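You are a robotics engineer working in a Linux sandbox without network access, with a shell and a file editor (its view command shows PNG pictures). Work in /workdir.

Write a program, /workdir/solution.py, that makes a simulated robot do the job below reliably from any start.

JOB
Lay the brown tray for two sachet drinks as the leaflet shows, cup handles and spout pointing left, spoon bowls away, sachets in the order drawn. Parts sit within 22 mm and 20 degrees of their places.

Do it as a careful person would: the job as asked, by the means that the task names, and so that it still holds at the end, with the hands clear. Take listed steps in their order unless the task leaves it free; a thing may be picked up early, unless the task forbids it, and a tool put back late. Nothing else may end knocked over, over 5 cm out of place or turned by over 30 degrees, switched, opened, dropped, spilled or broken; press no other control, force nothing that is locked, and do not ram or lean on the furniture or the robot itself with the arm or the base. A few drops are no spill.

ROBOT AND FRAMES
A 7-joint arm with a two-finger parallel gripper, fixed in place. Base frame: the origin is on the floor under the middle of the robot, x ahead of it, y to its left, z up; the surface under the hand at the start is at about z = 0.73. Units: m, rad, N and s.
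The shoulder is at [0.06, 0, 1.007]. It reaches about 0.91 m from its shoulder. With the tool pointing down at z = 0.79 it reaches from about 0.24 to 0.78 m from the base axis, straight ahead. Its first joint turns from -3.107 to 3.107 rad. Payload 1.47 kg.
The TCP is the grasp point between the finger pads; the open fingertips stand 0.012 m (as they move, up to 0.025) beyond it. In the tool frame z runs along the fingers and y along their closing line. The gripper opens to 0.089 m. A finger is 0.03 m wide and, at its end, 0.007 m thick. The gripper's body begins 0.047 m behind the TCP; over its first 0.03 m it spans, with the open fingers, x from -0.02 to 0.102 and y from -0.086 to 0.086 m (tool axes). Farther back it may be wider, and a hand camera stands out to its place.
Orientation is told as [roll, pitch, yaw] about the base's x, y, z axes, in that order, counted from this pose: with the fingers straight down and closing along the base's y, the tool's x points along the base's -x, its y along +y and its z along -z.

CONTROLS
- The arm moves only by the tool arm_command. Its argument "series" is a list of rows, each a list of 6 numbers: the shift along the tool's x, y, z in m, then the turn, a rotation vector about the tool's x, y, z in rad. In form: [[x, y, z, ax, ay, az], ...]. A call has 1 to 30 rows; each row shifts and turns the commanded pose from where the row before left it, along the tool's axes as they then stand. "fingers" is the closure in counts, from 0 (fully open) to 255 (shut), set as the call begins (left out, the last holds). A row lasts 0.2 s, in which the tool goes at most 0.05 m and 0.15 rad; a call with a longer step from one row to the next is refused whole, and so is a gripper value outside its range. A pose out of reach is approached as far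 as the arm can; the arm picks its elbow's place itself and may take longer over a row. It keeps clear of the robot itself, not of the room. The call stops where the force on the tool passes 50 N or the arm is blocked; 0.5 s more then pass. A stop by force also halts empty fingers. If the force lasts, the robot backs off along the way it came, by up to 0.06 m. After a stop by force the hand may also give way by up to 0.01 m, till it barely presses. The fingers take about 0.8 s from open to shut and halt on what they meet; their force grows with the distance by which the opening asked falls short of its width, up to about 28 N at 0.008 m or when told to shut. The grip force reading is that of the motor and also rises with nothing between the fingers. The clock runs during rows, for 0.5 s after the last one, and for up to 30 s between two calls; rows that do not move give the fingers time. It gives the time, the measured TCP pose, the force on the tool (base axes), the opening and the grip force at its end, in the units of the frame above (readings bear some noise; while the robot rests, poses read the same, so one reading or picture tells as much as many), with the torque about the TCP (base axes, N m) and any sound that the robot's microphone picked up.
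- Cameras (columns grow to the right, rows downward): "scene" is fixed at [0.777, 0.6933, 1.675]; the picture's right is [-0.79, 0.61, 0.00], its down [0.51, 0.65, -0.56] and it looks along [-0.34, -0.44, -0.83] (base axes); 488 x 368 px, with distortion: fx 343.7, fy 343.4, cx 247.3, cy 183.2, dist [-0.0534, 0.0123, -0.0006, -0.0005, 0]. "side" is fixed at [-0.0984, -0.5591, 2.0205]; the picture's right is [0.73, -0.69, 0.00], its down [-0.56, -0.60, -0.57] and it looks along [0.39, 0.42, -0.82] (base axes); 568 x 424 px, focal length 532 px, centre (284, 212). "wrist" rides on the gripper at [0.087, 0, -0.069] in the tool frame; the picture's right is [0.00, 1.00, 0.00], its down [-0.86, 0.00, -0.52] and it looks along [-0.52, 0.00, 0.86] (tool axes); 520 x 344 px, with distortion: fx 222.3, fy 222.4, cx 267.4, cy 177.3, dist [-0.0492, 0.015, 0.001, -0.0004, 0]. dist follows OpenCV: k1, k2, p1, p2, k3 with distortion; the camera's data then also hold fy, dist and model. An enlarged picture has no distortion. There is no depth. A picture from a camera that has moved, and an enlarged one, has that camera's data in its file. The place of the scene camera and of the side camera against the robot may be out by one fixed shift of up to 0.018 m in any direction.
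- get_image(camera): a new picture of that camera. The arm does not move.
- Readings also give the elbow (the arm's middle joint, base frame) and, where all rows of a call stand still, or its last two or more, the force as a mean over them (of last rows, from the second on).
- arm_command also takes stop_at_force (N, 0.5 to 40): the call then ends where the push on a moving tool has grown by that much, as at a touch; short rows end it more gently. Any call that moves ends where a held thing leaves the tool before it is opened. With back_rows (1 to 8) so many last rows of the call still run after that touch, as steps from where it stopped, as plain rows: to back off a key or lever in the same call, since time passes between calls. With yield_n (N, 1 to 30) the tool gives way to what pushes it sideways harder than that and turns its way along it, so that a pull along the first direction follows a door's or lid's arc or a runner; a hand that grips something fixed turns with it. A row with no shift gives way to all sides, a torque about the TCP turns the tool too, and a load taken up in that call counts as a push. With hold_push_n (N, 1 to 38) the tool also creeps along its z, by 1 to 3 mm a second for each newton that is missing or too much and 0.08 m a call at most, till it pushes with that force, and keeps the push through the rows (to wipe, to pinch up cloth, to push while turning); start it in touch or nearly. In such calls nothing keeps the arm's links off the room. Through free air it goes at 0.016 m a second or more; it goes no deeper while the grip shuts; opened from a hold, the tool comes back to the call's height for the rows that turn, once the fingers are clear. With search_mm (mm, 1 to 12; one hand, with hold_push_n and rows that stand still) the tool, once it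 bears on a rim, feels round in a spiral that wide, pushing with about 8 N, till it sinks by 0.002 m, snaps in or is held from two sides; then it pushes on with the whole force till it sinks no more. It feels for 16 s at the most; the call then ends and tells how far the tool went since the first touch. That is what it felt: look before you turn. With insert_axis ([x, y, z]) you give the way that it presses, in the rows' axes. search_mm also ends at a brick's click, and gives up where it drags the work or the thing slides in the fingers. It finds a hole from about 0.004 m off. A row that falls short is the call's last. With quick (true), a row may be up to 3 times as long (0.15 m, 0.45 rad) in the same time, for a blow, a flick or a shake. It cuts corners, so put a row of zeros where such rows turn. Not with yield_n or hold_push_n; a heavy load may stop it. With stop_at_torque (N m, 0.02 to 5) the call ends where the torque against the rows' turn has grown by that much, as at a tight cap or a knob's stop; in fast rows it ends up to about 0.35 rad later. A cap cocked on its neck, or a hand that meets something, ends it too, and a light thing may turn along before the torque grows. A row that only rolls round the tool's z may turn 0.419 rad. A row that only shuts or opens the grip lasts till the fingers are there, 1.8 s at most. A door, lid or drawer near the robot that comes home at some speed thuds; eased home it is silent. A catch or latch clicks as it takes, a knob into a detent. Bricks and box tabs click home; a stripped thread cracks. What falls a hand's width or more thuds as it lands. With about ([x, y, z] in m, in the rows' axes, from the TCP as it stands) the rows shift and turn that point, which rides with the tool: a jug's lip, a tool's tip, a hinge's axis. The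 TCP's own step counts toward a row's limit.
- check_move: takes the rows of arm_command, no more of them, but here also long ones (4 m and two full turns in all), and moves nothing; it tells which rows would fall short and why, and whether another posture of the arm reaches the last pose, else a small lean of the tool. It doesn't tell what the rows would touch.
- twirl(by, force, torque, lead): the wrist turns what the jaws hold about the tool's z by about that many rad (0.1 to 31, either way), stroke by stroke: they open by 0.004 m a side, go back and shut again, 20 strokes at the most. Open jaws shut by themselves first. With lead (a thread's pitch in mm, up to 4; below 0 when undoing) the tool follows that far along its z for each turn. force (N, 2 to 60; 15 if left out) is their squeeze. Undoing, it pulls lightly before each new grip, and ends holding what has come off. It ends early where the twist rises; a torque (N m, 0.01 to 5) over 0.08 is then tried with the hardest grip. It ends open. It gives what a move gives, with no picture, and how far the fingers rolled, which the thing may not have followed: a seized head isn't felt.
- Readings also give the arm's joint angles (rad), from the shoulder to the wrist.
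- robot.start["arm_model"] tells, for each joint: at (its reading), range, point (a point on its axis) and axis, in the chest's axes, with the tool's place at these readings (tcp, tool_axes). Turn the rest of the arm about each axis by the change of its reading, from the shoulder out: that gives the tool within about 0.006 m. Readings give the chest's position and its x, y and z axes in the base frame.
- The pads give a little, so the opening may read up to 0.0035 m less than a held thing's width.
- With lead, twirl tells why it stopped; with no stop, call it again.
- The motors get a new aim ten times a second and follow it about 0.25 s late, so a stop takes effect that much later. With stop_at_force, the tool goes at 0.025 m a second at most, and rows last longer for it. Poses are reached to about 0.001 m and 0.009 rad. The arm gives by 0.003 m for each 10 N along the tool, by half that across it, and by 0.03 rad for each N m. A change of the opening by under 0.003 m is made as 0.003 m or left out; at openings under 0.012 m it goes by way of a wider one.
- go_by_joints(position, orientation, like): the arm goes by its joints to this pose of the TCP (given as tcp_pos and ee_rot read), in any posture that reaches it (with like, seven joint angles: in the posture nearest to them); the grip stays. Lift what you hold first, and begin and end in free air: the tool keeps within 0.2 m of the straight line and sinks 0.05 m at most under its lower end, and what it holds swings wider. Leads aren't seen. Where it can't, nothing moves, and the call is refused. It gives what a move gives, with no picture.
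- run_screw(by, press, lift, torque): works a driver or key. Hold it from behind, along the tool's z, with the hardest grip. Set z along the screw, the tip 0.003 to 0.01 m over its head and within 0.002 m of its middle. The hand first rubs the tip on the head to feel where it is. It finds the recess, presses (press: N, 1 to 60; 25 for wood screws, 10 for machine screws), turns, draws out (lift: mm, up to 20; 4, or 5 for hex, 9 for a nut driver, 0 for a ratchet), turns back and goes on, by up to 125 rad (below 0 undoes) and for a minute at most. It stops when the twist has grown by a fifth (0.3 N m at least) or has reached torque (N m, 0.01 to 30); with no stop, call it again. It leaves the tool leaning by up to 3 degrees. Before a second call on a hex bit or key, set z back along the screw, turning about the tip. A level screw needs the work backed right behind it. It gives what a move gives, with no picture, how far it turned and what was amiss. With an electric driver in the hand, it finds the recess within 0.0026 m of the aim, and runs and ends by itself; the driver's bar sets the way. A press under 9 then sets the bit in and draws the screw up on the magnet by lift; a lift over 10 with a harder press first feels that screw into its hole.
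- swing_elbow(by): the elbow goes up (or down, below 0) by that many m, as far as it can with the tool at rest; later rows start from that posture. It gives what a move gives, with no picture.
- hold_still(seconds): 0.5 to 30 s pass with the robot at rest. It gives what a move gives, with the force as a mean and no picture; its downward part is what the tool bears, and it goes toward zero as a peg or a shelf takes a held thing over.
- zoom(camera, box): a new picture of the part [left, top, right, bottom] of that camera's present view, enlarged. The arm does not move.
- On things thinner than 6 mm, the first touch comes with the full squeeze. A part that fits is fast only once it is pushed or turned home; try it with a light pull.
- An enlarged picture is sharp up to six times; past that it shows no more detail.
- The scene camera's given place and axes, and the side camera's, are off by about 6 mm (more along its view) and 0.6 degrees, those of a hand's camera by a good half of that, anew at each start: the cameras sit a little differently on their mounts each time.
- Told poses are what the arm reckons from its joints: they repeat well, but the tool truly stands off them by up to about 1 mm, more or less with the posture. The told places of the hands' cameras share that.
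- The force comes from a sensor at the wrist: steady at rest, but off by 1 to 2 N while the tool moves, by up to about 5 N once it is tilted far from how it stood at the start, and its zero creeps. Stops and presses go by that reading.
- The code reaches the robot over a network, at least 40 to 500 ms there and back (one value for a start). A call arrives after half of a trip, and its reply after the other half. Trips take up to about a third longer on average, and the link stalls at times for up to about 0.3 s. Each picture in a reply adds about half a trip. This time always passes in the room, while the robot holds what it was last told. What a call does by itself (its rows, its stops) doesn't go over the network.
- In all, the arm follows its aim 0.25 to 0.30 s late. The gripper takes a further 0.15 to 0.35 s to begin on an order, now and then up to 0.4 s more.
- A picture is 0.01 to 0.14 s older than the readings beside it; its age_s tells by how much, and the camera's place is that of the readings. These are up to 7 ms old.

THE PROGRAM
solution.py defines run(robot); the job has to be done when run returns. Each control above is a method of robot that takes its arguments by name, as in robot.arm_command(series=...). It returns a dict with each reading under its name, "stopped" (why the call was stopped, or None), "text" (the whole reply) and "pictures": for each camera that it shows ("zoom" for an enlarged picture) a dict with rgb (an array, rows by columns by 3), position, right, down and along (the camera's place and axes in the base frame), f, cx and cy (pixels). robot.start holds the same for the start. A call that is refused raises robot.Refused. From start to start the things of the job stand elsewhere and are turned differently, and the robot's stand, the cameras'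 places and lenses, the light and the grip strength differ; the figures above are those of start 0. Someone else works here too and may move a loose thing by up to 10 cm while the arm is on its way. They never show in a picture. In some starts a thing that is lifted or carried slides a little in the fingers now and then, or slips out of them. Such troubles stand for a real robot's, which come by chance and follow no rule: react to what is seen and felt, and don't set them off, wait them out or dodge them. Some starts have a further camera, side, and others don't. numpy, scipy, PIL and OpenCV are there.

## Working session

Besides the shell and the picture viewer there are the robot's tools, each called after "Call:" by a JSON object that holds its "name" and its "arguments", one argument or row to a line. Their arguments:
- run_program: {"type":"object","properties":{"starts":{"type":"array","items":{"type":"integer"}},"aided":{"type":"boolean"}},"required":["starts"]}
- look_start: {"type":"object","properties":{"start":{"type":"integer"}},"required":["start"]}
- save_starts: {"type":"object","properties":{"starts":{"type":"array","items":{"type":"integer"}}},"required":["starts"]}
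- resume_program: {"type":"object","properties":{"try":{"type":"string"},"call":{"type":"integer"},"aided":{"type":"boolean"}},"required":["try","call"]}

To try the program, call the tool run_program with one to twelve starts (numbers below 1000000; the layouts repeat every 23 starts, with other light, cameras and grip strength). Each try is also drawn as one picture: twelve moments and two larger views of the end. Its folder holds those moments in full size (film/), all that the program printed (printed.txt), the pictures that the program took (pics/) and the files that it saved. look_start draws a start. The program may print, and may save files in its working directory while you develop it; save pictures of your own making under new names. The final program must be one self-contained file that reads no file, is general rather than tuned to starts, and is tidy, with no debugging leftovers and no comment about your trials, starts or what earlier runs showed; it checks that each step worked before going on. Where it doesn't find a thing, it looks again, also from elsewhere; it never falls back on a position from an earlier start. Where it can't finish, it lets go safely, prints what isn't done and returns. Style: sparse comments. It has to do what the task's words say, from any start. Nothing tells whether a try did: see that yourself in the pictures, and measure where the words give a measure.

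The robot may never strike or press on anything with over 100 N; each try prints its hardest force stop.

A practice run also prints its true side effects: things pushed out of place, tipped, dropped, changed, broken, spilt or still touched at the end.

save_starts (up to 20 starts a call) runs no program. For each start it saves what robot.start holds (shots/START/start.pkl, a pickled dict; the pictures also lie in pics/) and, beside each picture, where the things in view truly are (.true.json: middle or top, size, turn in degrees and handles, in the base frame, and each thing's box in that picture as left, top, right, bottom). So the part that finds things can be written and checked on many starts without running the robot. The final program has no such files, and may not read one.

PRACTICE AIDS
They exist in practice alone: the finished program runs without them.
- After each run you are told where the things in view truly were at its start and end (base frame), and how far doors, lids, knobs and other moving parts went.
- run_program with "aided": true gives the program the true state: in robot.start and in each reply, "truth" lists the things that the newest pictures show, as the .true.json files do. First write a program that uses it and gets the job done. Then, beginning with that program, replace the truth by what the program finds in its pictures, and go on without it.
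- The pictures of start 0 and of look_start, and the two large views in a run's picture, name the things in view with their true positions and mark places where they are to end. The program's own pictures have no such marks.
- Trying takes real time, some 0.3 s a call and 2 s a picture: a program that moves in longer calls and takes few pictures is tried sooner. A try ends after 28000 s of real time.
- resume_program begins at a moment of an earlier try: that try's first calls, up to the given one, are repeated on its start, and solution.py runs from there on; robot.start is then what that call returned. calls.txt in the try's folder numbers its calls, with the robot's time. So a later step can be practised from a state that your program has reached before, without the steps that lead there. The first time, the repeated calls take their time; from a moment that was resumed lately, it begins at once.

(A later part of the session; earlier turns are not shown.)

View /workdir/pics/m1.png

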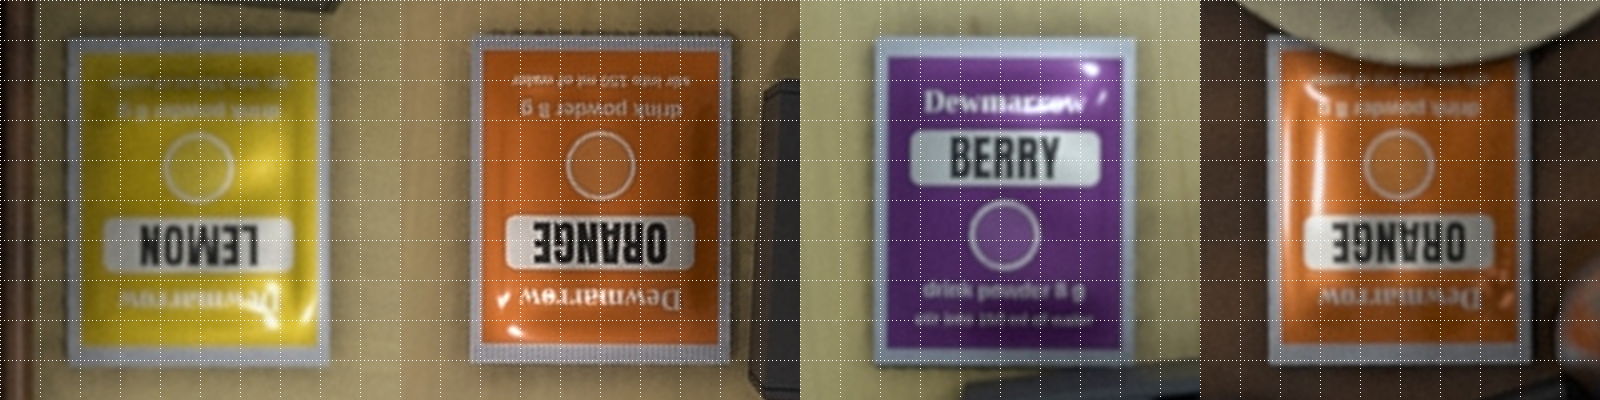

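```bash
cd /workdir && ls && wc -l src/* && cat mk.sh mkd.sh ed.py && cat src/a_base.py src/b_shapes.py
```

```text
__pycache__
colstat.py
core.py
data
devhooks.py
diag.py
diag2.py
diag3.py
drop_test.py
drops.py
ed.py
ev_close.py
exp_head.py
gather.py
geo.py
geo2.py
lg.sh
lib0.py
lib1.py
mk.sh
mk_truth.sh
mkd.sh
mont.py
o1.txt
o2.txt
offplan.py
pics
plan.py
runs
rv.py
sh.py
shots
showg.py
side.py
solution.py
src
src_v1
src_v2
st.py
start0
stats.py
stats.txt
t1.py
t_cal.py
t_sp.py
t_sv.py
t_sv2.py
t_tune.py
truthjob.py
truthlib.py
vt.py
  117 src/a_base.py
  121 src/b_shapes.py
  132 src/c_kinds.py
   37 src/c_looks.py
  114 src/d_arm.py
  105 src/e_eyes.py
   88 src/f_plan.py
  205 src/g_scene.py
  151 src/h_job.py
 1070 total
cd /workdir
cat src/a_base.py src/b_shapes.py src/c_looks.py src/c_kinds.py src/d_arm.py src/e_eyes.py src/f_plan.py src/g_scene.py src/h_job.py > solution.py
if [ "$1" = dev ]; then cat truthlib.py devhooks.py >> solution.py; fi
python3 -m py_compile solution.py; wc -l solution.py
# usage: sh mkd.sh NDROP PTOP "pool list"
sh mk.sh dev >/dev/null; echo "NDROP, PTOP, POOL, ONLYLOOK = $1, $2, $3, ${4:-0}" >> solution.py; cat drops.py >> solution.py; python3 -m py_compile solution.py
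def sub(f,a,b,n=1):
    f='src/'+f+'.py'; s=open(f).read(); assert a in s,(f,a); open(f,'w').write(s.replace(a,b,n))
"""Lays the drinks tray for two as the leaflet shows it, finding every part with the wrist camera."""
import itertools
from contextlib import suppress
from dataclasses import dataclass, field

import cv2
import numpy as np
from scipy.optimize import least_squares
from scipy.spatial.transform import Rotation

PI = np.pi
X, Y, UP = np.eye(3)
TABLE = 0.73
TRAY_FLOOR = TABLE + 0.005
HOVER = TABLE + 0.14
OPEN, EMPTY = 0.0888, 0.002
TOOL_DOWN = np.diag([-1.0, 1.0, -1.0])


class Trouble(Exception):
    """A step did not work; the part is looked for and tried again."""


def turn(v):
    return Rotation.from_rotvec(v).as_matrix()


def rotvec(R):
    return Rotation.from_matrix(R).as_rotvec()


def rz(a):
    return turn(np.multiply.outer(a, UP))


def norm(v):
    return np.linalg.norm(v, axis=-1)


def unit(v):
    return v / norm(v)[..., None]


def heading(a):
    return np.stack([np.cos(a), np.sin(a), np.zeros_like(a)], axis=-1)


def azimuth(v):
    return np.arctan2(v[1], v[0])


def wrap(a, period=2 * PI):
    return (a + period / 2) % period - period / 2


def around(n):
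    return np.arange(n) * 2 * PI / n


def tip(angle, towards):
    """The turn that leans a downward direction by `angle` to a heading."""
    return turn(-np.multiply.outer(angle, heading(towards + PI / 2)))


def tool(camera_side, tilt=0.0, towards=0.0):
    """Tool axes: the camera at heading `camera_side`, the fingers leaning by `tilt` to heading `towards`."""
    return tip(tilt, towards) @ rz(camera_side + PI) @ TOOL_DOWN


def tip_reach(width):
    """How far the fingertips stand beyond the TCP at this opening."""
    return np.sqrt(0.055 ** 2 - (width / 2 - 0.009) ** 2) - 0.030


class Kinematics:
    def __init__(self, start):
        model, chest = start['arm_model'], np.array(start['chest position'])
        self.at = np.array(model['at'])
        self.point, self.axis = np.array(model['point']) + chest, unit(np.array(model['axis']))
        self.tcp = np.array(model['tcp']) + chest
        self.axes = Rotation.from_matrix(np.array(model['tool_axes']).T).as_matrix()
        self.cross = np.cross(np.eye(3), self.axis[:, None, :])
        self.shoulder = self.point[1]

    def forward(self, q):
        """For many postures: TCP, tool axes, and a point on and the direction of each joint's axis."""
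        d = (q - self.at)[..., None, None]
        steps = np.eye(3) + np.sin(d) * self.cross + (1 - np.cos(d)) * (self.cross @ self.cross)
        R, t = np.tile(np.eye(3), (len(q), 1, 1)), 0.0
        points, axes = np.empty((2, len(q), 7, 3))
        for i in range(7):
            points[:, i], axes[:, i] = R @ self.point[i] + t, R @ self.axis[i]
            R = R @ steps[:, i]
            t = points[:, i] - R @ self.point[i]
        return R @ self.tcp + t, R @ self.axes, points, axes

    def inverse(self, p, R):
        """Postures for many poses, and which poses are well within reach.

        The elbow stays up, and swings aside only where the last joint would come too near its stop.
        """
        low, high = [-2.4, -1.0, -1.0, 0.5, -2.9, 0.12, -99], [2.4, 1.9, 1.0, 3.0, 2.9, 2.9, 99]
        wrist = p - 0.25 * R[:, :, 2] - self.shoulder
        q = np.tile([0, 0.2, 0, 1.8, 0, 1.2, 0], (len(p), 1))
        q[:, 0] = np.arctan2(wrist[:, 1], wrist[:, 0])
        x = np.einsum('nij,ni->nj', self.forward(q)[1], R[:, :, 0])
        q[:, 6] = np.arctan2(x[:, 1], x[:, 0])
        for free, rounds in (([0, 1, 3, 4, 5, 6], 20), ([0, 1, 2, 3, 4, 5], 10)):
            for _ in range(rounds):
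                p_now, R_now, points, axes = self.forward(q)
                miss = np.hstack([p - p_now, 0.3 * rotvec(R @ R_now.transpose(0, 2, 1))])
                J = np.concatenate([np.cross(axes, p_now[:, None] - points), 0.3 * axes], axis=2)[:, free]
                step = np.linalg.solve(J @ J.transpose(0, 2, 1) + 2e-4 * np.eye(6), J @ miss[..., None])[..., 0]
                q[:, free] += step / np.maximum(1, np.abs(step).max(axis=1, keepdims=True) / 0.35)
                q = np.clip(q, low, high)
            q[:, 6] = np.clip(wrap(q[:, 6]), -2.95, 2.95)
        return q, norm(miss) < 5e-4


# Shapes: what the hand must keep clear of

@dataclass
class Solid:
    middle: np.ndarray
    half: np.ndarray
    round: bool = False
    lean: float = 0.0

    def distance(self, points):
        v = points @ turn(self.lean * Y) - self.middle
        d = np.abs(v) - self.half
        if self.round:
            d = np.stack([norm(v[..., :2]) - self.half[0], d[..., 2]], axis=-1)
        return norm(np.maximum(d, 0)) + np.minimum(d.max(axis=-1), 0)

    def balls(self, pad=0.0):
        """Rows of x, y, z, radius that fill the solid."""
        r = self.half.min()
        steps = [np.linspace(r - h, h - r, min(5, int(np.ceil(h / r - 0.01)))) for h in self.half]
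        return np.array([[*(self.middle + at), r + pad] for at in itertools.product(*steps)])


def block(*sides, **options):
    """A box from its sides in mm; a single number stands for minus to plus that much."""
    ends = np.array([s if isinstance(s, tuple) else (-s, s) for s in sides]) / 1000
    return Solid(ends.mean(axis=1), (ends[:, 1] - ends[:, 0]) / 2, **options)


def drum(radius, bottom, top):
    return block(radius, radius, (bottom, top), round=True)


FINGERTIP = np.vstack([block(15, (0, 7), (-18, 0)).balls(), block(15, (0, 12), (-40, -18)).balls()])
FINGER = np.vstack([block(15, (0, 20), (-60, -40)).balls(0.002), block(15, (8, 34), (-78, -54)).balls(0.002)])
KNUCKLE = block(15, (31, 57), (-64, -38)).balls(0.002)
PALM = np.vstack([s.balls(0.004) for s in (
    block(22, 54, (-100, -47)), block(37, 54, (-170, -96)), block(45, 45, (-300, -170)),
    block((72, 113), 17, (-100, -60)), block((30, 95), 17, (-145, -100)), block((-56, -20), 20, (-140, -85)))])
TIPS = 2 * len(FINGERTIP)


def hand(width):
    """Balls that cover the hand in the tool's frame, those of the fingertips first."""
    shift = [0, width / 2, tip_reach(width), 0]
    moving = FINGERTIP + shift, FINGER + shift, KNUCKLE + [0, 0.33 * width, -0.28 * width, 0]
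    return np.vstack([balls * [1, side, 1, 1] for balls in moving for side in (1, -1)] + [PALM])


def posed(balls, p, R):
    """The balls at each of many poses."""
    centres = balls[..., :3] @ R.transpose(0, 2, 1) + p[:, None]
    return np.concatenate([centres, np.broadcast_to(balls[..., 3:], centres[..., :1].shape)], axis=-1)


def clearance(balls, things, held=None):
    """For each set of balls, the gap to the table and the things; the fingertips may touch the grip of `held`."""
    centres, radii = balls[..., :3], balls[..., 3]
    gaps = np.minimum(0.04, centres[..., 2] - radii - TABLE + 0.006)
    for thing in things:
        near = np.nonzero(((centres - thing.p) ** 2).sum(axis=-1) < (thing.kind.extent + 0.04 + radii) ** 2)
        local = thing.local(centres[near])
        for i, solid in enumerate(thing.kind.solids):
            gap = solid.distance(local) - radii[near]
            if thing is held and i == 0:
                gap[near[1] < TIPS] = np.inf
            gaps[near] = np.minimum(gaps[near], gap)
    return gaps.min(axis=-1)


@dataclass
class Grip:
    """A pose of the tool in a part's frame; the fingers slide in from `back` and draw the part out by `pull`."""
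    p: np.ndarray
    R: np.ndarray
    opening: float
    width: float
    cost: float
    back: tuple = (0, 0, 0)
    pull: tuple = (0, 0, 0)
    skew: float = 0.0

    @property
    def release(self):
        return min(self.opening, self.width + 0.012)


def pinches(closings, opening, width, low, radius=0.0, tilts=(0, 12, 22, 32, 42, 52, -15, -30), cost=0.0, pull=0.01):
    """Grips on upright faces `radius` from the middle, closing along given headings, with the tips down to `low`."""
    grips = []
    for closing, side, tilt in itertools.product(np.radians(closings), (PI / 2, -PI / 2), np.radians(tilts)):
        R = tool(closing + side, tilt, closing + side)
        pad = radius * heading(closing) + (low + 0.015 * (abs(np.sin(tilt)) + np.cos(tilt))) * UP
        grips.append(Grip(pad - (tip_reach(width) - 0.015) * R[:, 2], R, opening, width,
                          cost + max(tilt, -2.5 * tilt), pull=pull * UP))
    return grips


def saucer_grips():
    """One finger slides in under the rim from the side, the other lies on it."""
    grips = []
    for way, side, (tilt, cost) in itertools.product(around(24), (PI / 2, -PI / 2), ((0.87, 0), (0.75, 0.6))):
        R = tool(way + side, tilt, way)
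        up = np.sin(tilt) * UP + np.cos(tilt) * heading(way)
        depth = (0.013 - 0.007 * np.sin(tilt)) / np.cos(tilt)
        p = 0.0145 * UP - 0.0725 * heading(way) + (depth - tip_reach(0.016)) * R[:, 2] + 0.008 * up
        grips.append(Grip(p, R, 0.016, 0.006, cost, back=-0.025 * heading(way) + 0.001 * UP))
    return grips


def spoon_grips():
    """Across the bowl, from beyond its tip; a little askew only where the arm reaches no other way."""
    grips = []
    for slope, side, skew in itertools.product(np.radians([50, 35, 65, 80, 95, 110]), (PI, 0), (0, 0.15, -0.15, 0.28, -0.28)):
        R = tool(side, slope, PI) @ turn(skew * X)
        p = 0.006 * np.array([-np.cos(slope), 0, np.sin(slope)]) - (tip_reach(0.038) - 0.009) * R[:, 2]
        grips.append(Grip(p, R, 0.05, 0.038, abs(slope - 0.87) + 0.6 * (side == 0) + 20 * abs(skew),
                          back=-0.03 * R[:, 2], pull=(0.03, 0, 0), skew=skew))
    return grips
```

```bash
cd /workdir && cat src/c_looks.py src/c_kinds.py src/d_arm.py
```

```text
# Looks: what the camera should see. A colour is (log green, log blue/green, log red/green), less that of the table.

def edges(points, normals, contrast, signed=True, drop=0):
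    """Rows of edge tests: a point in mm, the way out of the thing, and weights for the colour step into it.

    Where the wall below an edge has the thing's own colour and faces the camera, the outline lies `drop` mm lower.
    """
    points = np.array(points, float)
    rest = np.tile([*contrast, signed, drop / 1000], (len(points), 1))
    return np.hstack([points / 1000, np.broadcast_to(unit(np.array(normals, float)), points.shape), rest])


def circle(radius, z, n=8):
    return radius * heading(around(n) + 0.1) + z * UP


def ring(radius, z, contrast, n=32, **options):
    return edges(circle(radius, z, n), circle(1, 0, n), contrast, **options)


def sides(start, end, n, across, contrast, **options):
    """A straight edge and its mirror image across the axis `across`."""
    points = np.linspace(start, end, n)
    return np.vstack([edges(points, across, contrast, **options),
                      edges(points * (1 - 2 * across), -across, contrast, **options)])


def oblong(x, y, z, n, contrast, **options):
    return np.vstack([sides((x, -0.85 * y, z), (x, 0.85 * y, z), n, X, contrast, **options),
                      sides((-0.85 * x, y, z), (0.85 * x, y, z), n, Y, contrast, **options)])


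def patches(points, colour):
    """Rows of colour tests: a point in mm, the colour expected there and its spread."""
    return np.hstack([np.array(points) / 1000, np.tile(np.ravel(colour), (len(points), 1))])


# The things of the job. A thing's frame sits in the middle of its foot, a spoon's in the middle of its bowl.

@dataclass(eq=False)
class Kind:
    """`turns` counts the headings that look alike; `seats` tells how high it stands on or in other kinds."""
    name: str
    turns: int
    solids: list
    edges: list
    patches: list
    grips: list = ()
    yaws: tuple = (0,)
    seats: dict = field(default_factory=dict)
    sag: float = 0.0
    gaps: tuple = (0.0035, 0.0018, 0.001)

    def __post_init__(self):
        self.edges, self.patches = np.float32(np.vstack(self.edges)), np.float32(np.vstack(self.patches))
        self.extent = max(norm(np.abs(s.middle) + s.half) for s in self.solids)
        self.middle = self.edges[:, :3].mean(axis=0)
        if self.grips:
            self.seats[TRAY] = TRAY_FLOOR - TABLE


@dataclass(eq=False)
class Thing:
    kind: Kind
    p: np.ndarray
    R: np.ndarray
    score: float = 0.0

    @property
    def yaw(self):
        return azimuth(self.R[:, 0])

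    def world(self, points):
        return np.asarray(points) @ self.R.T + self.p

    def local(self, points):
        return (points - self.p) @ self.R

    def offset(self, other):
        """How far it would have to move, and to turn about the vertical, to stand like another."""
        return norm(other.p - self.p), wrap(other.yaw - self.yaw, 2 * PI / self.kind.turns) * (self.kind.turns != ROUND)

    def near(self, other, distance, angle):
        shift, twist = self.offset(other)
        return shift < distance and abs(twist) < angle

    def covers(self, points):
        """Whether points lie over or under the first solid."""
        solid = self.kind.solids[0]
        flat = (points - self.p) @ rz(self.yaw) * [1, 1, 0]
        return solid.distance(flat + solid.middle[2] * UP) < 0


ROUND = 24
HALF_TURN = around(24)[:12]
SPOON_HANDLE, LEAFLET_LEAN = 0.145, 0.47
KNOB_GRIPS = pinches(range(0, 180, 15), 0.036, 0.015, 0.0135)

CHINA, PAPER = ((0.15, 0.16, -0.06), (0.9, 0.13, 0.08)), ((0.2, 0.28, -0.08), (0.9, 0.13, 0.08))
STEEL, BLACK = ((-0.5, 0.34, -0.13), (1.1, 0.17, 0.1)), ((-1.25, 0.34, -0.11), (0.7, 0.2, 0.12))
BLUE, DEEP_BLUE = ((-0.35, 0.78, -0.48), (0.6, 0.33, 0.3)), ((-1.5, 0.75, -0.35), (0.8, 0.33, 0.35))
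WOOD, BROWN = ((-0.2, -0.08, 0.08), (1.0, 0.16, 0.09)), ((-0.8, 0.12, 0.1), (0.7, 0.3, 0.22))
GLOOM = ((-2.4, 0.1, 0.0), (1.1, 0.6, 0.4))
FLAVOURS = {'orange': ((-0.6, -0.7, 0.5), (1.2, 0.6, 0.3)), 'lemon': ((-0.2, -1.1, 0.08), (1.2, 0.75, 0.2)),
            'berry': ((-1.2, 0.8, 0.42), (1.2, 0.55, 0.35))}
PALER, GREYER, BLUER, DARKER = (6, 14, -14), (0, 7, -12), (0, 4, -4), (-5, 0, 0)

TRAY = Kind(
    'tray', 2, [block(146, 226, (-9, -6)), block((-146, -137), 225, (0, 20)), block((137, 146), 225, (0, 20)),
                block(145, (-226, -217), (0, 20)), block(145, (217, 226), (0, 20))],
    [oblong(142.5, 222.5, 18, 16, (-1.5, 0, 10))], [patches(1000 * oblong(134, 214, 10, 4, DARKER)[:, :3], BROWN)],
    yaws=np.linspace(-0.35, 0.35, 13), gaps=(0.007, 0.0045))
LEAFLET = Kind(
    'leaflet', 1, [block((0, 195), 211, (0, 4)), block((0, 40), 211, (0, 298), lean=LEAFLET_LEAN),
                   block((70, 195), 211, (0, 130)), block((125, 165), 211, (0, 255))],
    [edges(np.linspace((0, -200, 0), (0, 200, 0), 20), -X, PALER), sides((5, 210, 10), (65, 210, 128), 10, Y, (4, 6, 0))],
    [patches([(25, y, 50) for y in (-206, -194, -4, 194, 206)] + [(2, y, 4) for y in (-150, -50, 50, 150)], PAPER)],
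    yaws=np.linspace(-0.42, 0.42, 15), gaps=(0.007, 0.004, 0.002))
BEAKER = Kind(
    'spoon beaker', ROUND, [drum(42, 0, 100)], [ring(37, 100, (-6, 0, 0)), ring(41.5, 100, (5, 15, 25), signed=False)],
    [patches(circle(17, 85), GLOOM), patches(circle(39.5, 100), WOOD)])
HOLDER = Kind(
    'sachet holder', 2, [block(37, 50, (0, 32))], [oblong(37, 50, 32, 8, (-3, 5, 0), drop=32)],
    [patches([(x, y, 32) for x in (-34, 34) for y in (-45, -16, 16, 45)] + [(0, -45, 32), (0, 45, 32)], BLACK)],
    yaws=HALF_TURN)
SPOON = Kind(
    'spoon', 1, [drum(15, -7, 1), block(27, 7, (-6, 1)), block((-146, -27), 6, (-5, 6))],
    [edges(circle(1, 0, 30) @ [[29.5, 0, -1.6], [0, 19, 0], [0, 0, 0]], circle(1, 0, 30) * [19, 29.5, 0], GREYER),
     sides((-34, 4, 3), (-43, 3.5, 5), 2, Y, (3, 6, 10), signed=False),
     sides((-52, 3.3, 6), (-130, 7.6, 0), 9, Y, (3, 6, 10), signed=False)],
    [patches(circle(12, 0), STEEL)], spoon_grips(), around(60))
SAUCER = Kind(
    'saucer', ROUND, [drum(73, 0, 18)], [ring(73.6, 17.5, PALER, 48)], [patches(circle(62, 14, 12), CHINA)],
    saucer_grips(), sag=0.05)
CUP = Kind(
    'cup', 1, [drum(47, 0, 60), block((45, 75), 8, (14, 56))],
    [ring(47, 60, PALER), ring(42, 60, (-8, -14, 14), 16), sides((53, 7.5, 55), (70, 7.5, 51), 5, Y, (4, 10, -10))],
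    [patches(circle(44.5, 60), CHINA), patches([(56, 0, 56), (62, 0, 56), (68, 0, 54)], CHINA)],
    pinches(range(60, 301, 20), 0.032, 0.007, 0.036, radius=0.0425, tilts=(0, 12, 22)), seats={SAUCER: 0.005})
POT = Kind(
    'pot', 1, [drum(35, 0, 92), block((-72, -33), 5, (18, 86)), block((33, 66), 6, (40, 89))],
    [ring(32.5, 92, GREYER), ring(30, 92, DARKER, 16), sides((-44, 5, 80), (-67, 5, 78), 6, Y, (-2, 6, -8)),
     sides((46, 4, 68), (61, 4, 84), 2, Y, GREYER)],
    [patches(circle(22, 92), STEEL), patches([(-45, 0, 82), (-55, 0, 82), (-66, 0, 80), (-70, 0, 74)], BLACK)],
    pinches(range(45, 136, 15), OPEN, 0.069, 0.062) + pinches(range(45, 136, 15), OPEN, 0.069, 0.073, cost=0.5))
POT_LID = Kind(
    'pot lid', ROUND, [drum(8, 11, 27), drum(34, 0, 10)], [ring(34, 7.3, GREYER), ring(7.5, 27, DARKER, 10)],
    [patches(circle(24, 9), STEEL), patches(circle(3, 27, 3), BLACK)], KNOB_GRIPS, seats={POT: 0.086})
BOWL = Kind(
    'sugar bowl', ROUND, [drum(29, 0, 55)], [ring(29, 55, (0, 3, -6)), ring(25, 55, (-3, 0, 3))],
    [patches(circle(27, 55), BLUE), patches(circle(13, 55), DEEP_BLUE)],
    pinches(range(0, 180, 15), 0.076, 0.058, 0.026) + pinches(range(0, 180, 15), 0.07, 0.058, 0.039, cost=0.6))
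BOWL_LID = Kind(
    'sugar lid', ROUND, [drum(8, 11, 27), drum(29, 0, 10)], [ring(29.1, 7.3, BLUER, 48)],
    [patches(circle(20, 9), BLUE), patches(circle(11, 10, 5), BLUE)], KNOB_GRIPS, seats={BOWL: 0.049})
RACK = Kind(
    'rack', 2, [block(37, 46, (0, 32))],
    [oblong(36.7, 46, 32, 4, (4, 15, 25), signed=False)]
    + [oblong(33.7, 7.1, 32, 4, DARKER) + np.r_[0, y, np.zeros(9)] for y in (-0.032, 0, 0.032)],
    [patches([(x, y, 32) for x in (-24, -8, 8, 24) for y in (-16, 16)], WOOD)],
    pinches([0], OPEN, 0.074, 0.014) + pinches([90], 0.057, 0.052, 0.023, cost=2.5), HALF_TURN)
SACHETS = {flavour: Kind(
    f'{flavour} sachet', 2, [block(33, 4.5, (0, 82))],
    [sides((29, 0, 42), (29, 0, 73), 8, X, towards), edges(np.linspace((-26, 0, 75.5), (26, 0, 75.5), 10), UP, towards)],
    [patches([(x, 0, z) for x in (-26, 26) for z in (45, 55, 65)] + [(-12, 0, 71), (12, 0, 71)], FLAVOURS[flavour])],
    pinches([90], 0.022, 0.006, 0.054, tilts=(0, 12, 22, 32, -12, -24), pull=0.032), HALF_TURN, {HOLDER: 0.004, RACK: 0.004})
    for flavour, towards in (('orange', (0, -3, 4)), ('lemon', (0, -3, 0)), ('berry', (0, 2, 5)))}


# Motion

class Arm:
    def __init__(self, robot):
        self.robot, self.model = robot, Kinematics(robot.start)
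        self.read(robot.start)
        self.trail = [(self.p, self.R)]

    def read(self, reply):
        self.p, self.q = np.array(reply['tcp_pos']), np.array(reply['joint angles'])
        self.R = Rotation.from_euler('xyz', reply['ee_rot']).as_matrix() @ TOOL_DOWN
        self.width = reply['width']
        return not reply.get('stopped')

    def move(self, points, axes=None, step=0.035, **options):
        """Goes straight from point to point; tells whether the tool got there."""
        way = list(zip(points, [self.R] * len(points) if axes is None else axes))
        rows, marks, p, R = [], [], self.p, self.R
        for leg, (p_next, R_next) in enumerate(way):
            spin = rotvec(R.T @ R_next)
            n = int(max(norm(p_next - p) / step, norm(spin) / 0.13)) + 1
            rows += [np.r_[(p_next - p) @ R @ turn(spin * i / n), spin] / n for i in range(n)]
            marks += [(p + (p_next - p) * (i + 0.5) / n, leg) for i in range(n)]
            p, R = p_next, R_next
        calls = np.array_split(np.array(rows), (len(rows) + 29) // 30)
        arrived = all(self.read(self.robot.arm_command(series=series.tolist(), **options)) for series in calls)
        self.trail += way if arrived else way[:min(marks, key=lambda mark: norm(mark[0] - self.p))[1]]
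        return arrived

    def back_up(self, keep=1, **options):
        """Goes back the way it came, to the last of the first `keep` poses since it travelled."""
        self.move(*zip(*self.trail[keep - 1:][::-1]), **options)
        del self.trail[keep:]

    def rise(self):
        self.move([self.p + max(0.05, HOVER - self.p[2]) * UP], step=0.015)

    def feel(self, points, axes=None, force=5, step=0.005):
        """Goes slowly and stops at a touch."""
        return self.move(points, axes, step, stop_at_force=force)

    def grip(self, width):
        counts = int(np.interp(width, [0, 0.0192, 0.044, OPEN], [255, 200, 128, 0]))
        self.read(self.robot.arm_command(series=[[0] * 6] * 2, fingers=counts))
        return self.width

    def swing(self, q):
        (p,), (R,), _, _ = self.model.forward(q[None])
        angles = Rotation.from_matrix(R @ TOOL_DOWN).as_euler('xyz')
        try:
            return self.read(self.robot.go_by_joints(position=p.tolist(), orientation=angles.tolist(), like=q.tolist()))
        except self.robot.Refused:
            return False

    def room(self, q, balls, things, held=None):
        """The clearance of the hand and the forearm in many postures."""
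        p, R, joints, _ = self.model.forward(q)
        forearm = np.linspace(joints[:, 3], joints[:, 5], 6, axis=1)
        forearm = np.concatenate([forearm, np.full((len(q), 6, 1), 0.07)], axis=2)
        return clearance(np.concatenate([posed(balls, p, R), forearm], axis=1), things, held)

    def rate(self, paths, R, balls, things, held=None):
        """For many short paths: a cost that grows as reach and room get tight, and the first postures."""
        n, k = paths.shape[:2]
        ends = self.model.inverse(paths[:, [0, -1]].reshape(-1, 3), np.repeat(R, 2, axis=0))
        q, reached = ends[0].reshape(n, 2, 7), ends[1].reshape(n, 2).all(axis=1)
        good = np.nonzero(reached & (np.abs(q[:, 0] - q[:, 1]).max(axis=1) < 1.2) & (q[..., 1].min(axis=1) > -0.6))[0]
        balls = np.broadcast_to(balls, (n, *balls.shape[-2:]))[good]
        gap = self.room(q[good, 1], balls, things, held)
        for i in range(k - 1):
            gap = np.minimum(gap, clearance(posed(balls, paths[good, i], R[good]), things, held))
        cost = np.full(n, np.inf)
        cost[good] = np.where(gap > 0, 3 * np.maximum(0, 1 - gap / 0.008) ** 2, np.inf) - 10 * gap
        return cost + 0.1 * np.abs(q[:, 0, 6]) + 0.2 * np.abs(q[:, 0, 4]), q[:, 0]

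    def travel(self, q, things):
        """Swings the empty hand to a posture, drawing the arm in on the way where that keeps it clear."""
        balls = hand(self.width)
        wanted = min(0.025, self.room(np.array([self.q, q]), balls, things).min() - 0.003)
        for tuck, stops in itertools.product((0, 0.15, 0.3, 0.5, 0.8), ([(self.q + q) / 2], [self.q, q])):
            stops = [np.r_[s[0], max(s[1] - tuck, min(s[1], -0.4)), s[2:]] for s in stops] if tuck else []
            way = np.linspace([self.q, *stops], [*stops, q], 25).reshape(-1, 7)
            if self.room(way, balls, things).min() > wanted:
                break
        else:
            raise Trouble('no free way for the hand')
        if not all(self.swing(stop) for stop in [*stops, q]):
            raise Trouble('the arm was stopped on its way')
        self.trail = [(self.p, self.R)]

    def carry_way(self, start, R_start, end, R_end, balls, things):
        """A low and free way for a held part that turns it about the vertical; None if there is none."""
        change = Rotation.from_matrix(R_end @ R_start.T).as_quat()
        twist = wrap(2 * np.arctan2(change[2], change[3]))
        rest = rotvec(R_start.T @ rz(-twist) @ R_end)
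        share = np.linspace(0, 1, 21)
        flat = np.array([start, end]) * [1, 1, 0]
        middle = flat.mean(axis=0)
        vias = [[middle], [[0.42, middle[1], 0]], [[0.5, start[1], 0]], [[0.45, start[1], 0], [0.45, end[1], 0]]]
        spins = (twist, twist - np.copysign(2 * PI, twist))
        for rise in np.arange(0.04, 0.21, 0.02):
            for via, spin in itertools.product(vias, spins):
                corners = np.vstack([flat[0], via, flat[1]]) + (max(start[2], end[2]) + rise) * UP
                run = np.r_[0, np.cumsum(norm(np.diff(corners, axis=0)) + 1e-4)]
                points = np.column_stack([np.interp(share * run[-1], run, c) for c in corners.T])
                axes = rz(share * spin) @ R_start @ turn(np.outer(share, rest))
                if clearance(posed(balls, points, axes), things).min() < 0.014:
                    continue
                q, reached = self.model.inverse(points, axes)
                if reached.all() and np.abs(np.diff(q, axis=0)).max() < 0.6 and self.room(q, balls, things).min() > 0.01:
                    return points, axes
        return None
```

```bash
cd /workdir && cat src/e_eyes.py src/f_plan.py
```

```text
# Seeing

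class View:
    def __init__(self, picture):
        logs = np.log(cv2.GaussianBlur(picture['rgb'].astype(np.float32), (0, 0), 0.8) + 6)
        self.colours = logs @ np.float32([[0, 0, 1], [1, -1, -1], [0, 1, 0]])
        self.p, self.R = np.array(picture['position']), np.column_stack([picture[k] for k in ('right', 'down', 'along')])
        self.f, self.centre = picture['f'], np.array([picture['cx'], picture['cy']])


def grid(middle, reach, step):
    """Places on a level around a point."""
    x, y = np.meshgrid(*[np.arange(-r, r + step / 2, step) for r in np.broadcast_to(reach, 2)])
    return middle + np.column_stack([x.ravel(), y.ravel(), 0 * x.ravel()])


def poses(places, axes):
    """Every place with each of the axes."""
    return np.repeat(places, len(axes), axis=0), np.tile(np.float32(axes), (len(places), 1, 1))


class Eyes:
    """Fits the looks of things to pictures."""

    def __init__(self):
        self.mount = np.zeros(6)
        self.table = np.zeros(3, np.float32)

    def project(self, view, points):
        p, R = view.p + view.R @ self.mount[:3], view.R @ turn(self.mount[3:])
        v = (points - p.astype(points.dtype)) @ R.astype(points.dtype)
        return v[..., :2] * (view.f / np.maximum(v[..., 2:], 0.01)) + view.centre.astype(points.dtype)

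    def sample(self, view, points):
        """The colours at rows of points; not a number outside the picture."""
        pixels = self.project(view, np.float32(points))
        return cv2.remap(view.colours, np.float32(pixels), None, cv2.INTER_LINEAR, borderValue=(np.nan,) * 3) - self.table

    def score(self, views, kind, p, R, gap, every=1):
        """For many poses, from 0 to 1: how well the colours, and the steps `gap` to either side of the edges, fit."""
        tests, spots = kind.edges[::every], kind.patches[::every]
        p, axes = np.float32(p)[:, None], np.float32(R).transpose(0, 2, 1)
        points, normals, inner = tests[:, :3] @ axes + p, tests[:, 3:6] @ axes, spots[:, :3] @ axes + p
        fits = []
        for view in views:
            at = points
            if tests[:, 10].any():
                facing = ((np.float32(view.p) - points) * normals).sum(axis=-1) > 0
                at = points - (facing * tests[:, 10])[..., None] * axes[:, 2:]
            step = (self.sample(view, at - gap * normals) - self.sample(view, at + gap * normals)) * tests[:, 6:9]
            step = np.where(tests[:, 9] > 0, step.sum(axis=-1), norm(step))
            off = (self.sample(view, inner) - spots[:, 3:6]) / spots[:, 6:]
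            fits.append(np.hstack([step / (1 + np.abs(step)), 1 / (1 + (off ** 2).sum(axis=-1) ** 2)]))
        fit = np.nansum(fits, axis=0) / np.maximum(1, np.isfinite(fits).sum(axis=0))
        return fit[:, :len(tests)].mean(axis=1) * (0.2 + 0.8 * fit[:, len(tests):].mean(axis=1))

    def refine(self, views, thing, loose=False):
        """Climbs to the best fit nearby; the thing slides on its level unless it is `loose`."""
        kind, p, R = thing.kind, thing.p, thing.R
        free = [1, 1, loose, loose, loose, kind.turns != ROUND or loose and R[2, 2] < 0.9]
        moves = np.array(list(itertools.product(*[(0, -1, 1) if f else (0,) for f in free])), float)
        radius, gaps = norm(kind.edges[:, :3] - kind.middle).mean(), np.array(kind.gaps)
        for gap, step in [*zip(gaps, gaps / 2), (gaps[-1], gaps[-1] / 5)]:
            spins = turn(moves[:, 3:] * step / radius)
            for _ in range(12):
                places = p + R @ kind.middle + step * moves[:, :3] - spins @ R @ kind.middle
                scores = self.score(views, kind, places, spins @ R, float(gap))
                best = scores.argmax()
                p, R = places[best], spins[best] @ R
                if best == 0:
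                    break
        return Thing(kind, p, Rotation.from_matrix(R).as_matrix(), scores[best])

    def search(self, views, kind, p, R, count=3, **options):
        """The best fits that grow from a great many poses, the best first."""
        if len(p) > 600:
            chunks = np.array_split(np.arange(len(p)), len(p) // 20000 + 1)
            rough = np.concatenate([self.score(views, kind, p[i], R[i], kind.gaps[0], every=3) for i in chunks])
            keep = np.argsort(-rough)[:np.clip(len(p) // 25, 600, 6000)]
            p, R = p[keep], R[keep]
        scores, found = self.score(views, kind, p, R, kind.gaps[0]), []
        while len(found) < count and np.isfinite(scores.max()):
            best = scores.argmax()
            axes = rz(around(48 if kind in (CUP, POT) else 1)) @ R[best]
            spun = self.score(views, kind, *poses(p[[best]], axes), 0.002)
            found.append(self.refine(views, Thing(kind, p[best], axes[spun.argmax()]), **options))
            scores[(norm(p - p[best]) < 0.012) & (R[:, :, 2] @ R[best, :, 2] > 0.9)] = -np.inf
        return sorted(found, key=lambda thing: -thing.score)

    def calibrate(self, views, lid):
        """Finds how the camera truly sits on the hand: so that all views agree on where a lid is."""
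        middle = lid.kind.middle
        for _ in range(2):
            fits = [self.search([v], lid.kind, *poses(grid(lid.p, 0.02, 0.002), [lid.R]), count=1)[0] for v in views]
            seen = [(v, self.project(v, fit.world(middle))) for v, fit in zip(views, fits) if fit.score > 0.35]

            def misses(x):
                self.mount, lid.p[:2] = x[:6], x[6:]
                errors = [(self.project(v, lid.world(middle)) - pixel) / v.f / 0.001 for v, pixel in seen]
                return np.r_[np.ravel(errors), x[:3] / 0.006, x[3:6] / 0.008]

            misses(least_squares(misses, np.r_[self.mount, lid.p[:2]], loss='soft_l1', x_scale=0.001).x)
        return len(seen) >= 5


# Choosing how to take a part and how to set it down

@dataclass
class Plan:
    grip: Grip
    posture: np.ndarray
    R: np.ndarray
    approach: np.ndarray
    pull: np.ndarray
    carry: tuple
    lower: tuple
    leave: np.ndarray


def ways_down(kind, grip, goal):
    """Ways to set a part down: the TCP's points and axes, the way out of the open fingers, and a cost."""
    if kind is SPOON:
        return spoon_ways_down(grip, goal)
    shifts, tilts = np.zeros((1, 3)), np.eye(3)[None]
    if kind in SACHETS.values():
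        # One corner dips into the slot, finds its end, and the sachet then straightens up against it.
        tilts = turn(np.outer([0.28, 0.28, 0.28, 0, 0], Y))
        shifts = np.array([[26, 0, 34], [26, 0, 22], [32.5, 0, 22], [35.5, 0, 21], [34.3, 0, 0]]) / 1000 - tilts @ (0.0325 * X)
    return [(goal.p + (shifts + tilts @ grip.p) @ F.T, F @ tilts @ grip.R, F @ grip.back, 0.0)
            for F in goal.R @ rz(around(kind.turns))]


def spoon_ways_down(grip, goal):
    """The handle's end meets the tray first; the bowl then comes down on an arc, pivoting between the pads."""
    R = grip.R @ turn(-grip.skew * X)
    p, slope, ways = R @ (grip.p @ grip.R), np.arccos(-R[2, 2]), []
    end = goal.world([-SPOON_HANDLE, 0, 0]) * [1, 1, 0] + (TRAY_FLOOR + 0.005) * UP
    for tilt in np.radians([48, 40, 32, 24, 16]):
        if 0 <= slope - tilt < 1.12:
            F = goal.R @ turn((tilt - slope) * Y)
            rises = np.linspace(max(slope - tilt, 0.06), 0.06, 8)
            arc = end + SPOON_HANDLE * np.column_stack([np.cos(rises), 0 * rises, np.sin(rises)]) @ goal.R.T
            ways.append((arc + F @ p, np.tile(F @ R, (8, 1, 1)), np.zeros(3), slope - tilt))
    return ways


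def ways_up(part, p, R):
    """Poses over which the carrying can begin; the part may lean toward the robot as it rises, to stay in reach."""
    pivot = p - 0.09 * part.R[:, 0] if part.kind is SPOON else part.p
    return [(pivot + F @ (p - pivot), F @ R) for F in tip([0, 0.15, 0.3], azimuth(p))]


def make_plan(arm, part, goal, things, failed):
    """The cheapest way to take the part to its goal; grips like those that have `failed` cost more."""
    kind, grips = part.kind, part.kind.grips
    others = [t for t in things if t is not part]
    R = part.R @ np.array([g.R for g in grips])
    spots, backs = part.world([g.p for g in grips]), np.array([g.back for g in grips]) @ part.R.T
    hands = np.array([hand(g.opening) for g in grips])
    outside = spots + backs
    hover = outside + np.maximum(0.03, HOVER - outside[:, 2:]) * UP
    approaches = np.stack([hover, (hover + outside) / 2, outside + 0.015 * UP, outside, spots], axis=1)
    costs, postures = arm.rate(approaches, R, hands, things, part)
    costs += [g.cost for g in grips] + 0.1 * np.abs(postures - arm.q).max(axis=1)
    for grip in failed:
        costs += [2 / (1 + 3 * np.linalg.norm(g.R - grip.R)) for g in grips]

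    usable = [i for i in np.argsort(costs) if np.isfinite(costs[i])]
    for first in range(0, len(usable), 10):
        options = [(i, *way) for i in usable[first:first + 10] for way in ways_down(kind, grips[i], goal)]
        if not options:
            continue
        index, lowers, axes, outs, extra = map(np.array, zip(*options))
        leaves = (lowers[:, -1] + outs)[:, None] + np.outer([0.002, 0.03, 0.07], UP)
        paths = np.concatenate([leaves[:, ::-1], lowers[:, :1], lowers[:, -1:]], axis=1)
        total, down = arm.rate(paths, axes[:, -1], np.array([hand(grips[i].release) for i in index]), others)
        total += costs[index] + extra + 0.1 * np.abs(down - postures[index]).max(axis=1)
        for j in [j for j in np.argsort(total) if np.isfinite(total[j])][:6]:
            i = index[j]
            if clearance(posed(hand(grips[i].width), lowers[j], axes[j]), others).min() < 0:
                continue
            load = np.vstack([s.balls() for s in kind.solids])
            load = np.vstack([load, load - [0, 0, kind.sag, 0]])
            load[:, :3] = (load[:, :3] - grips[i].p) @ grips[i].R
            load = np.vstack([hand(grips[i].width), load])
            pull = spots[i] + part.R @ grips[i].pull
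            for start in ways_up(part, pull, R[i]):
                carry = arm.carry_way(*start, lowers[j, 0], axes[j, 0], load, others)
                if carry:
                    return Plan(grips[i], postures[i], R[i], approaches[i], pull, carry, (lowers[j], axes[j]), leaves[j, 0])
    raise Trouble(f'no way to move the {kind.name}')
```

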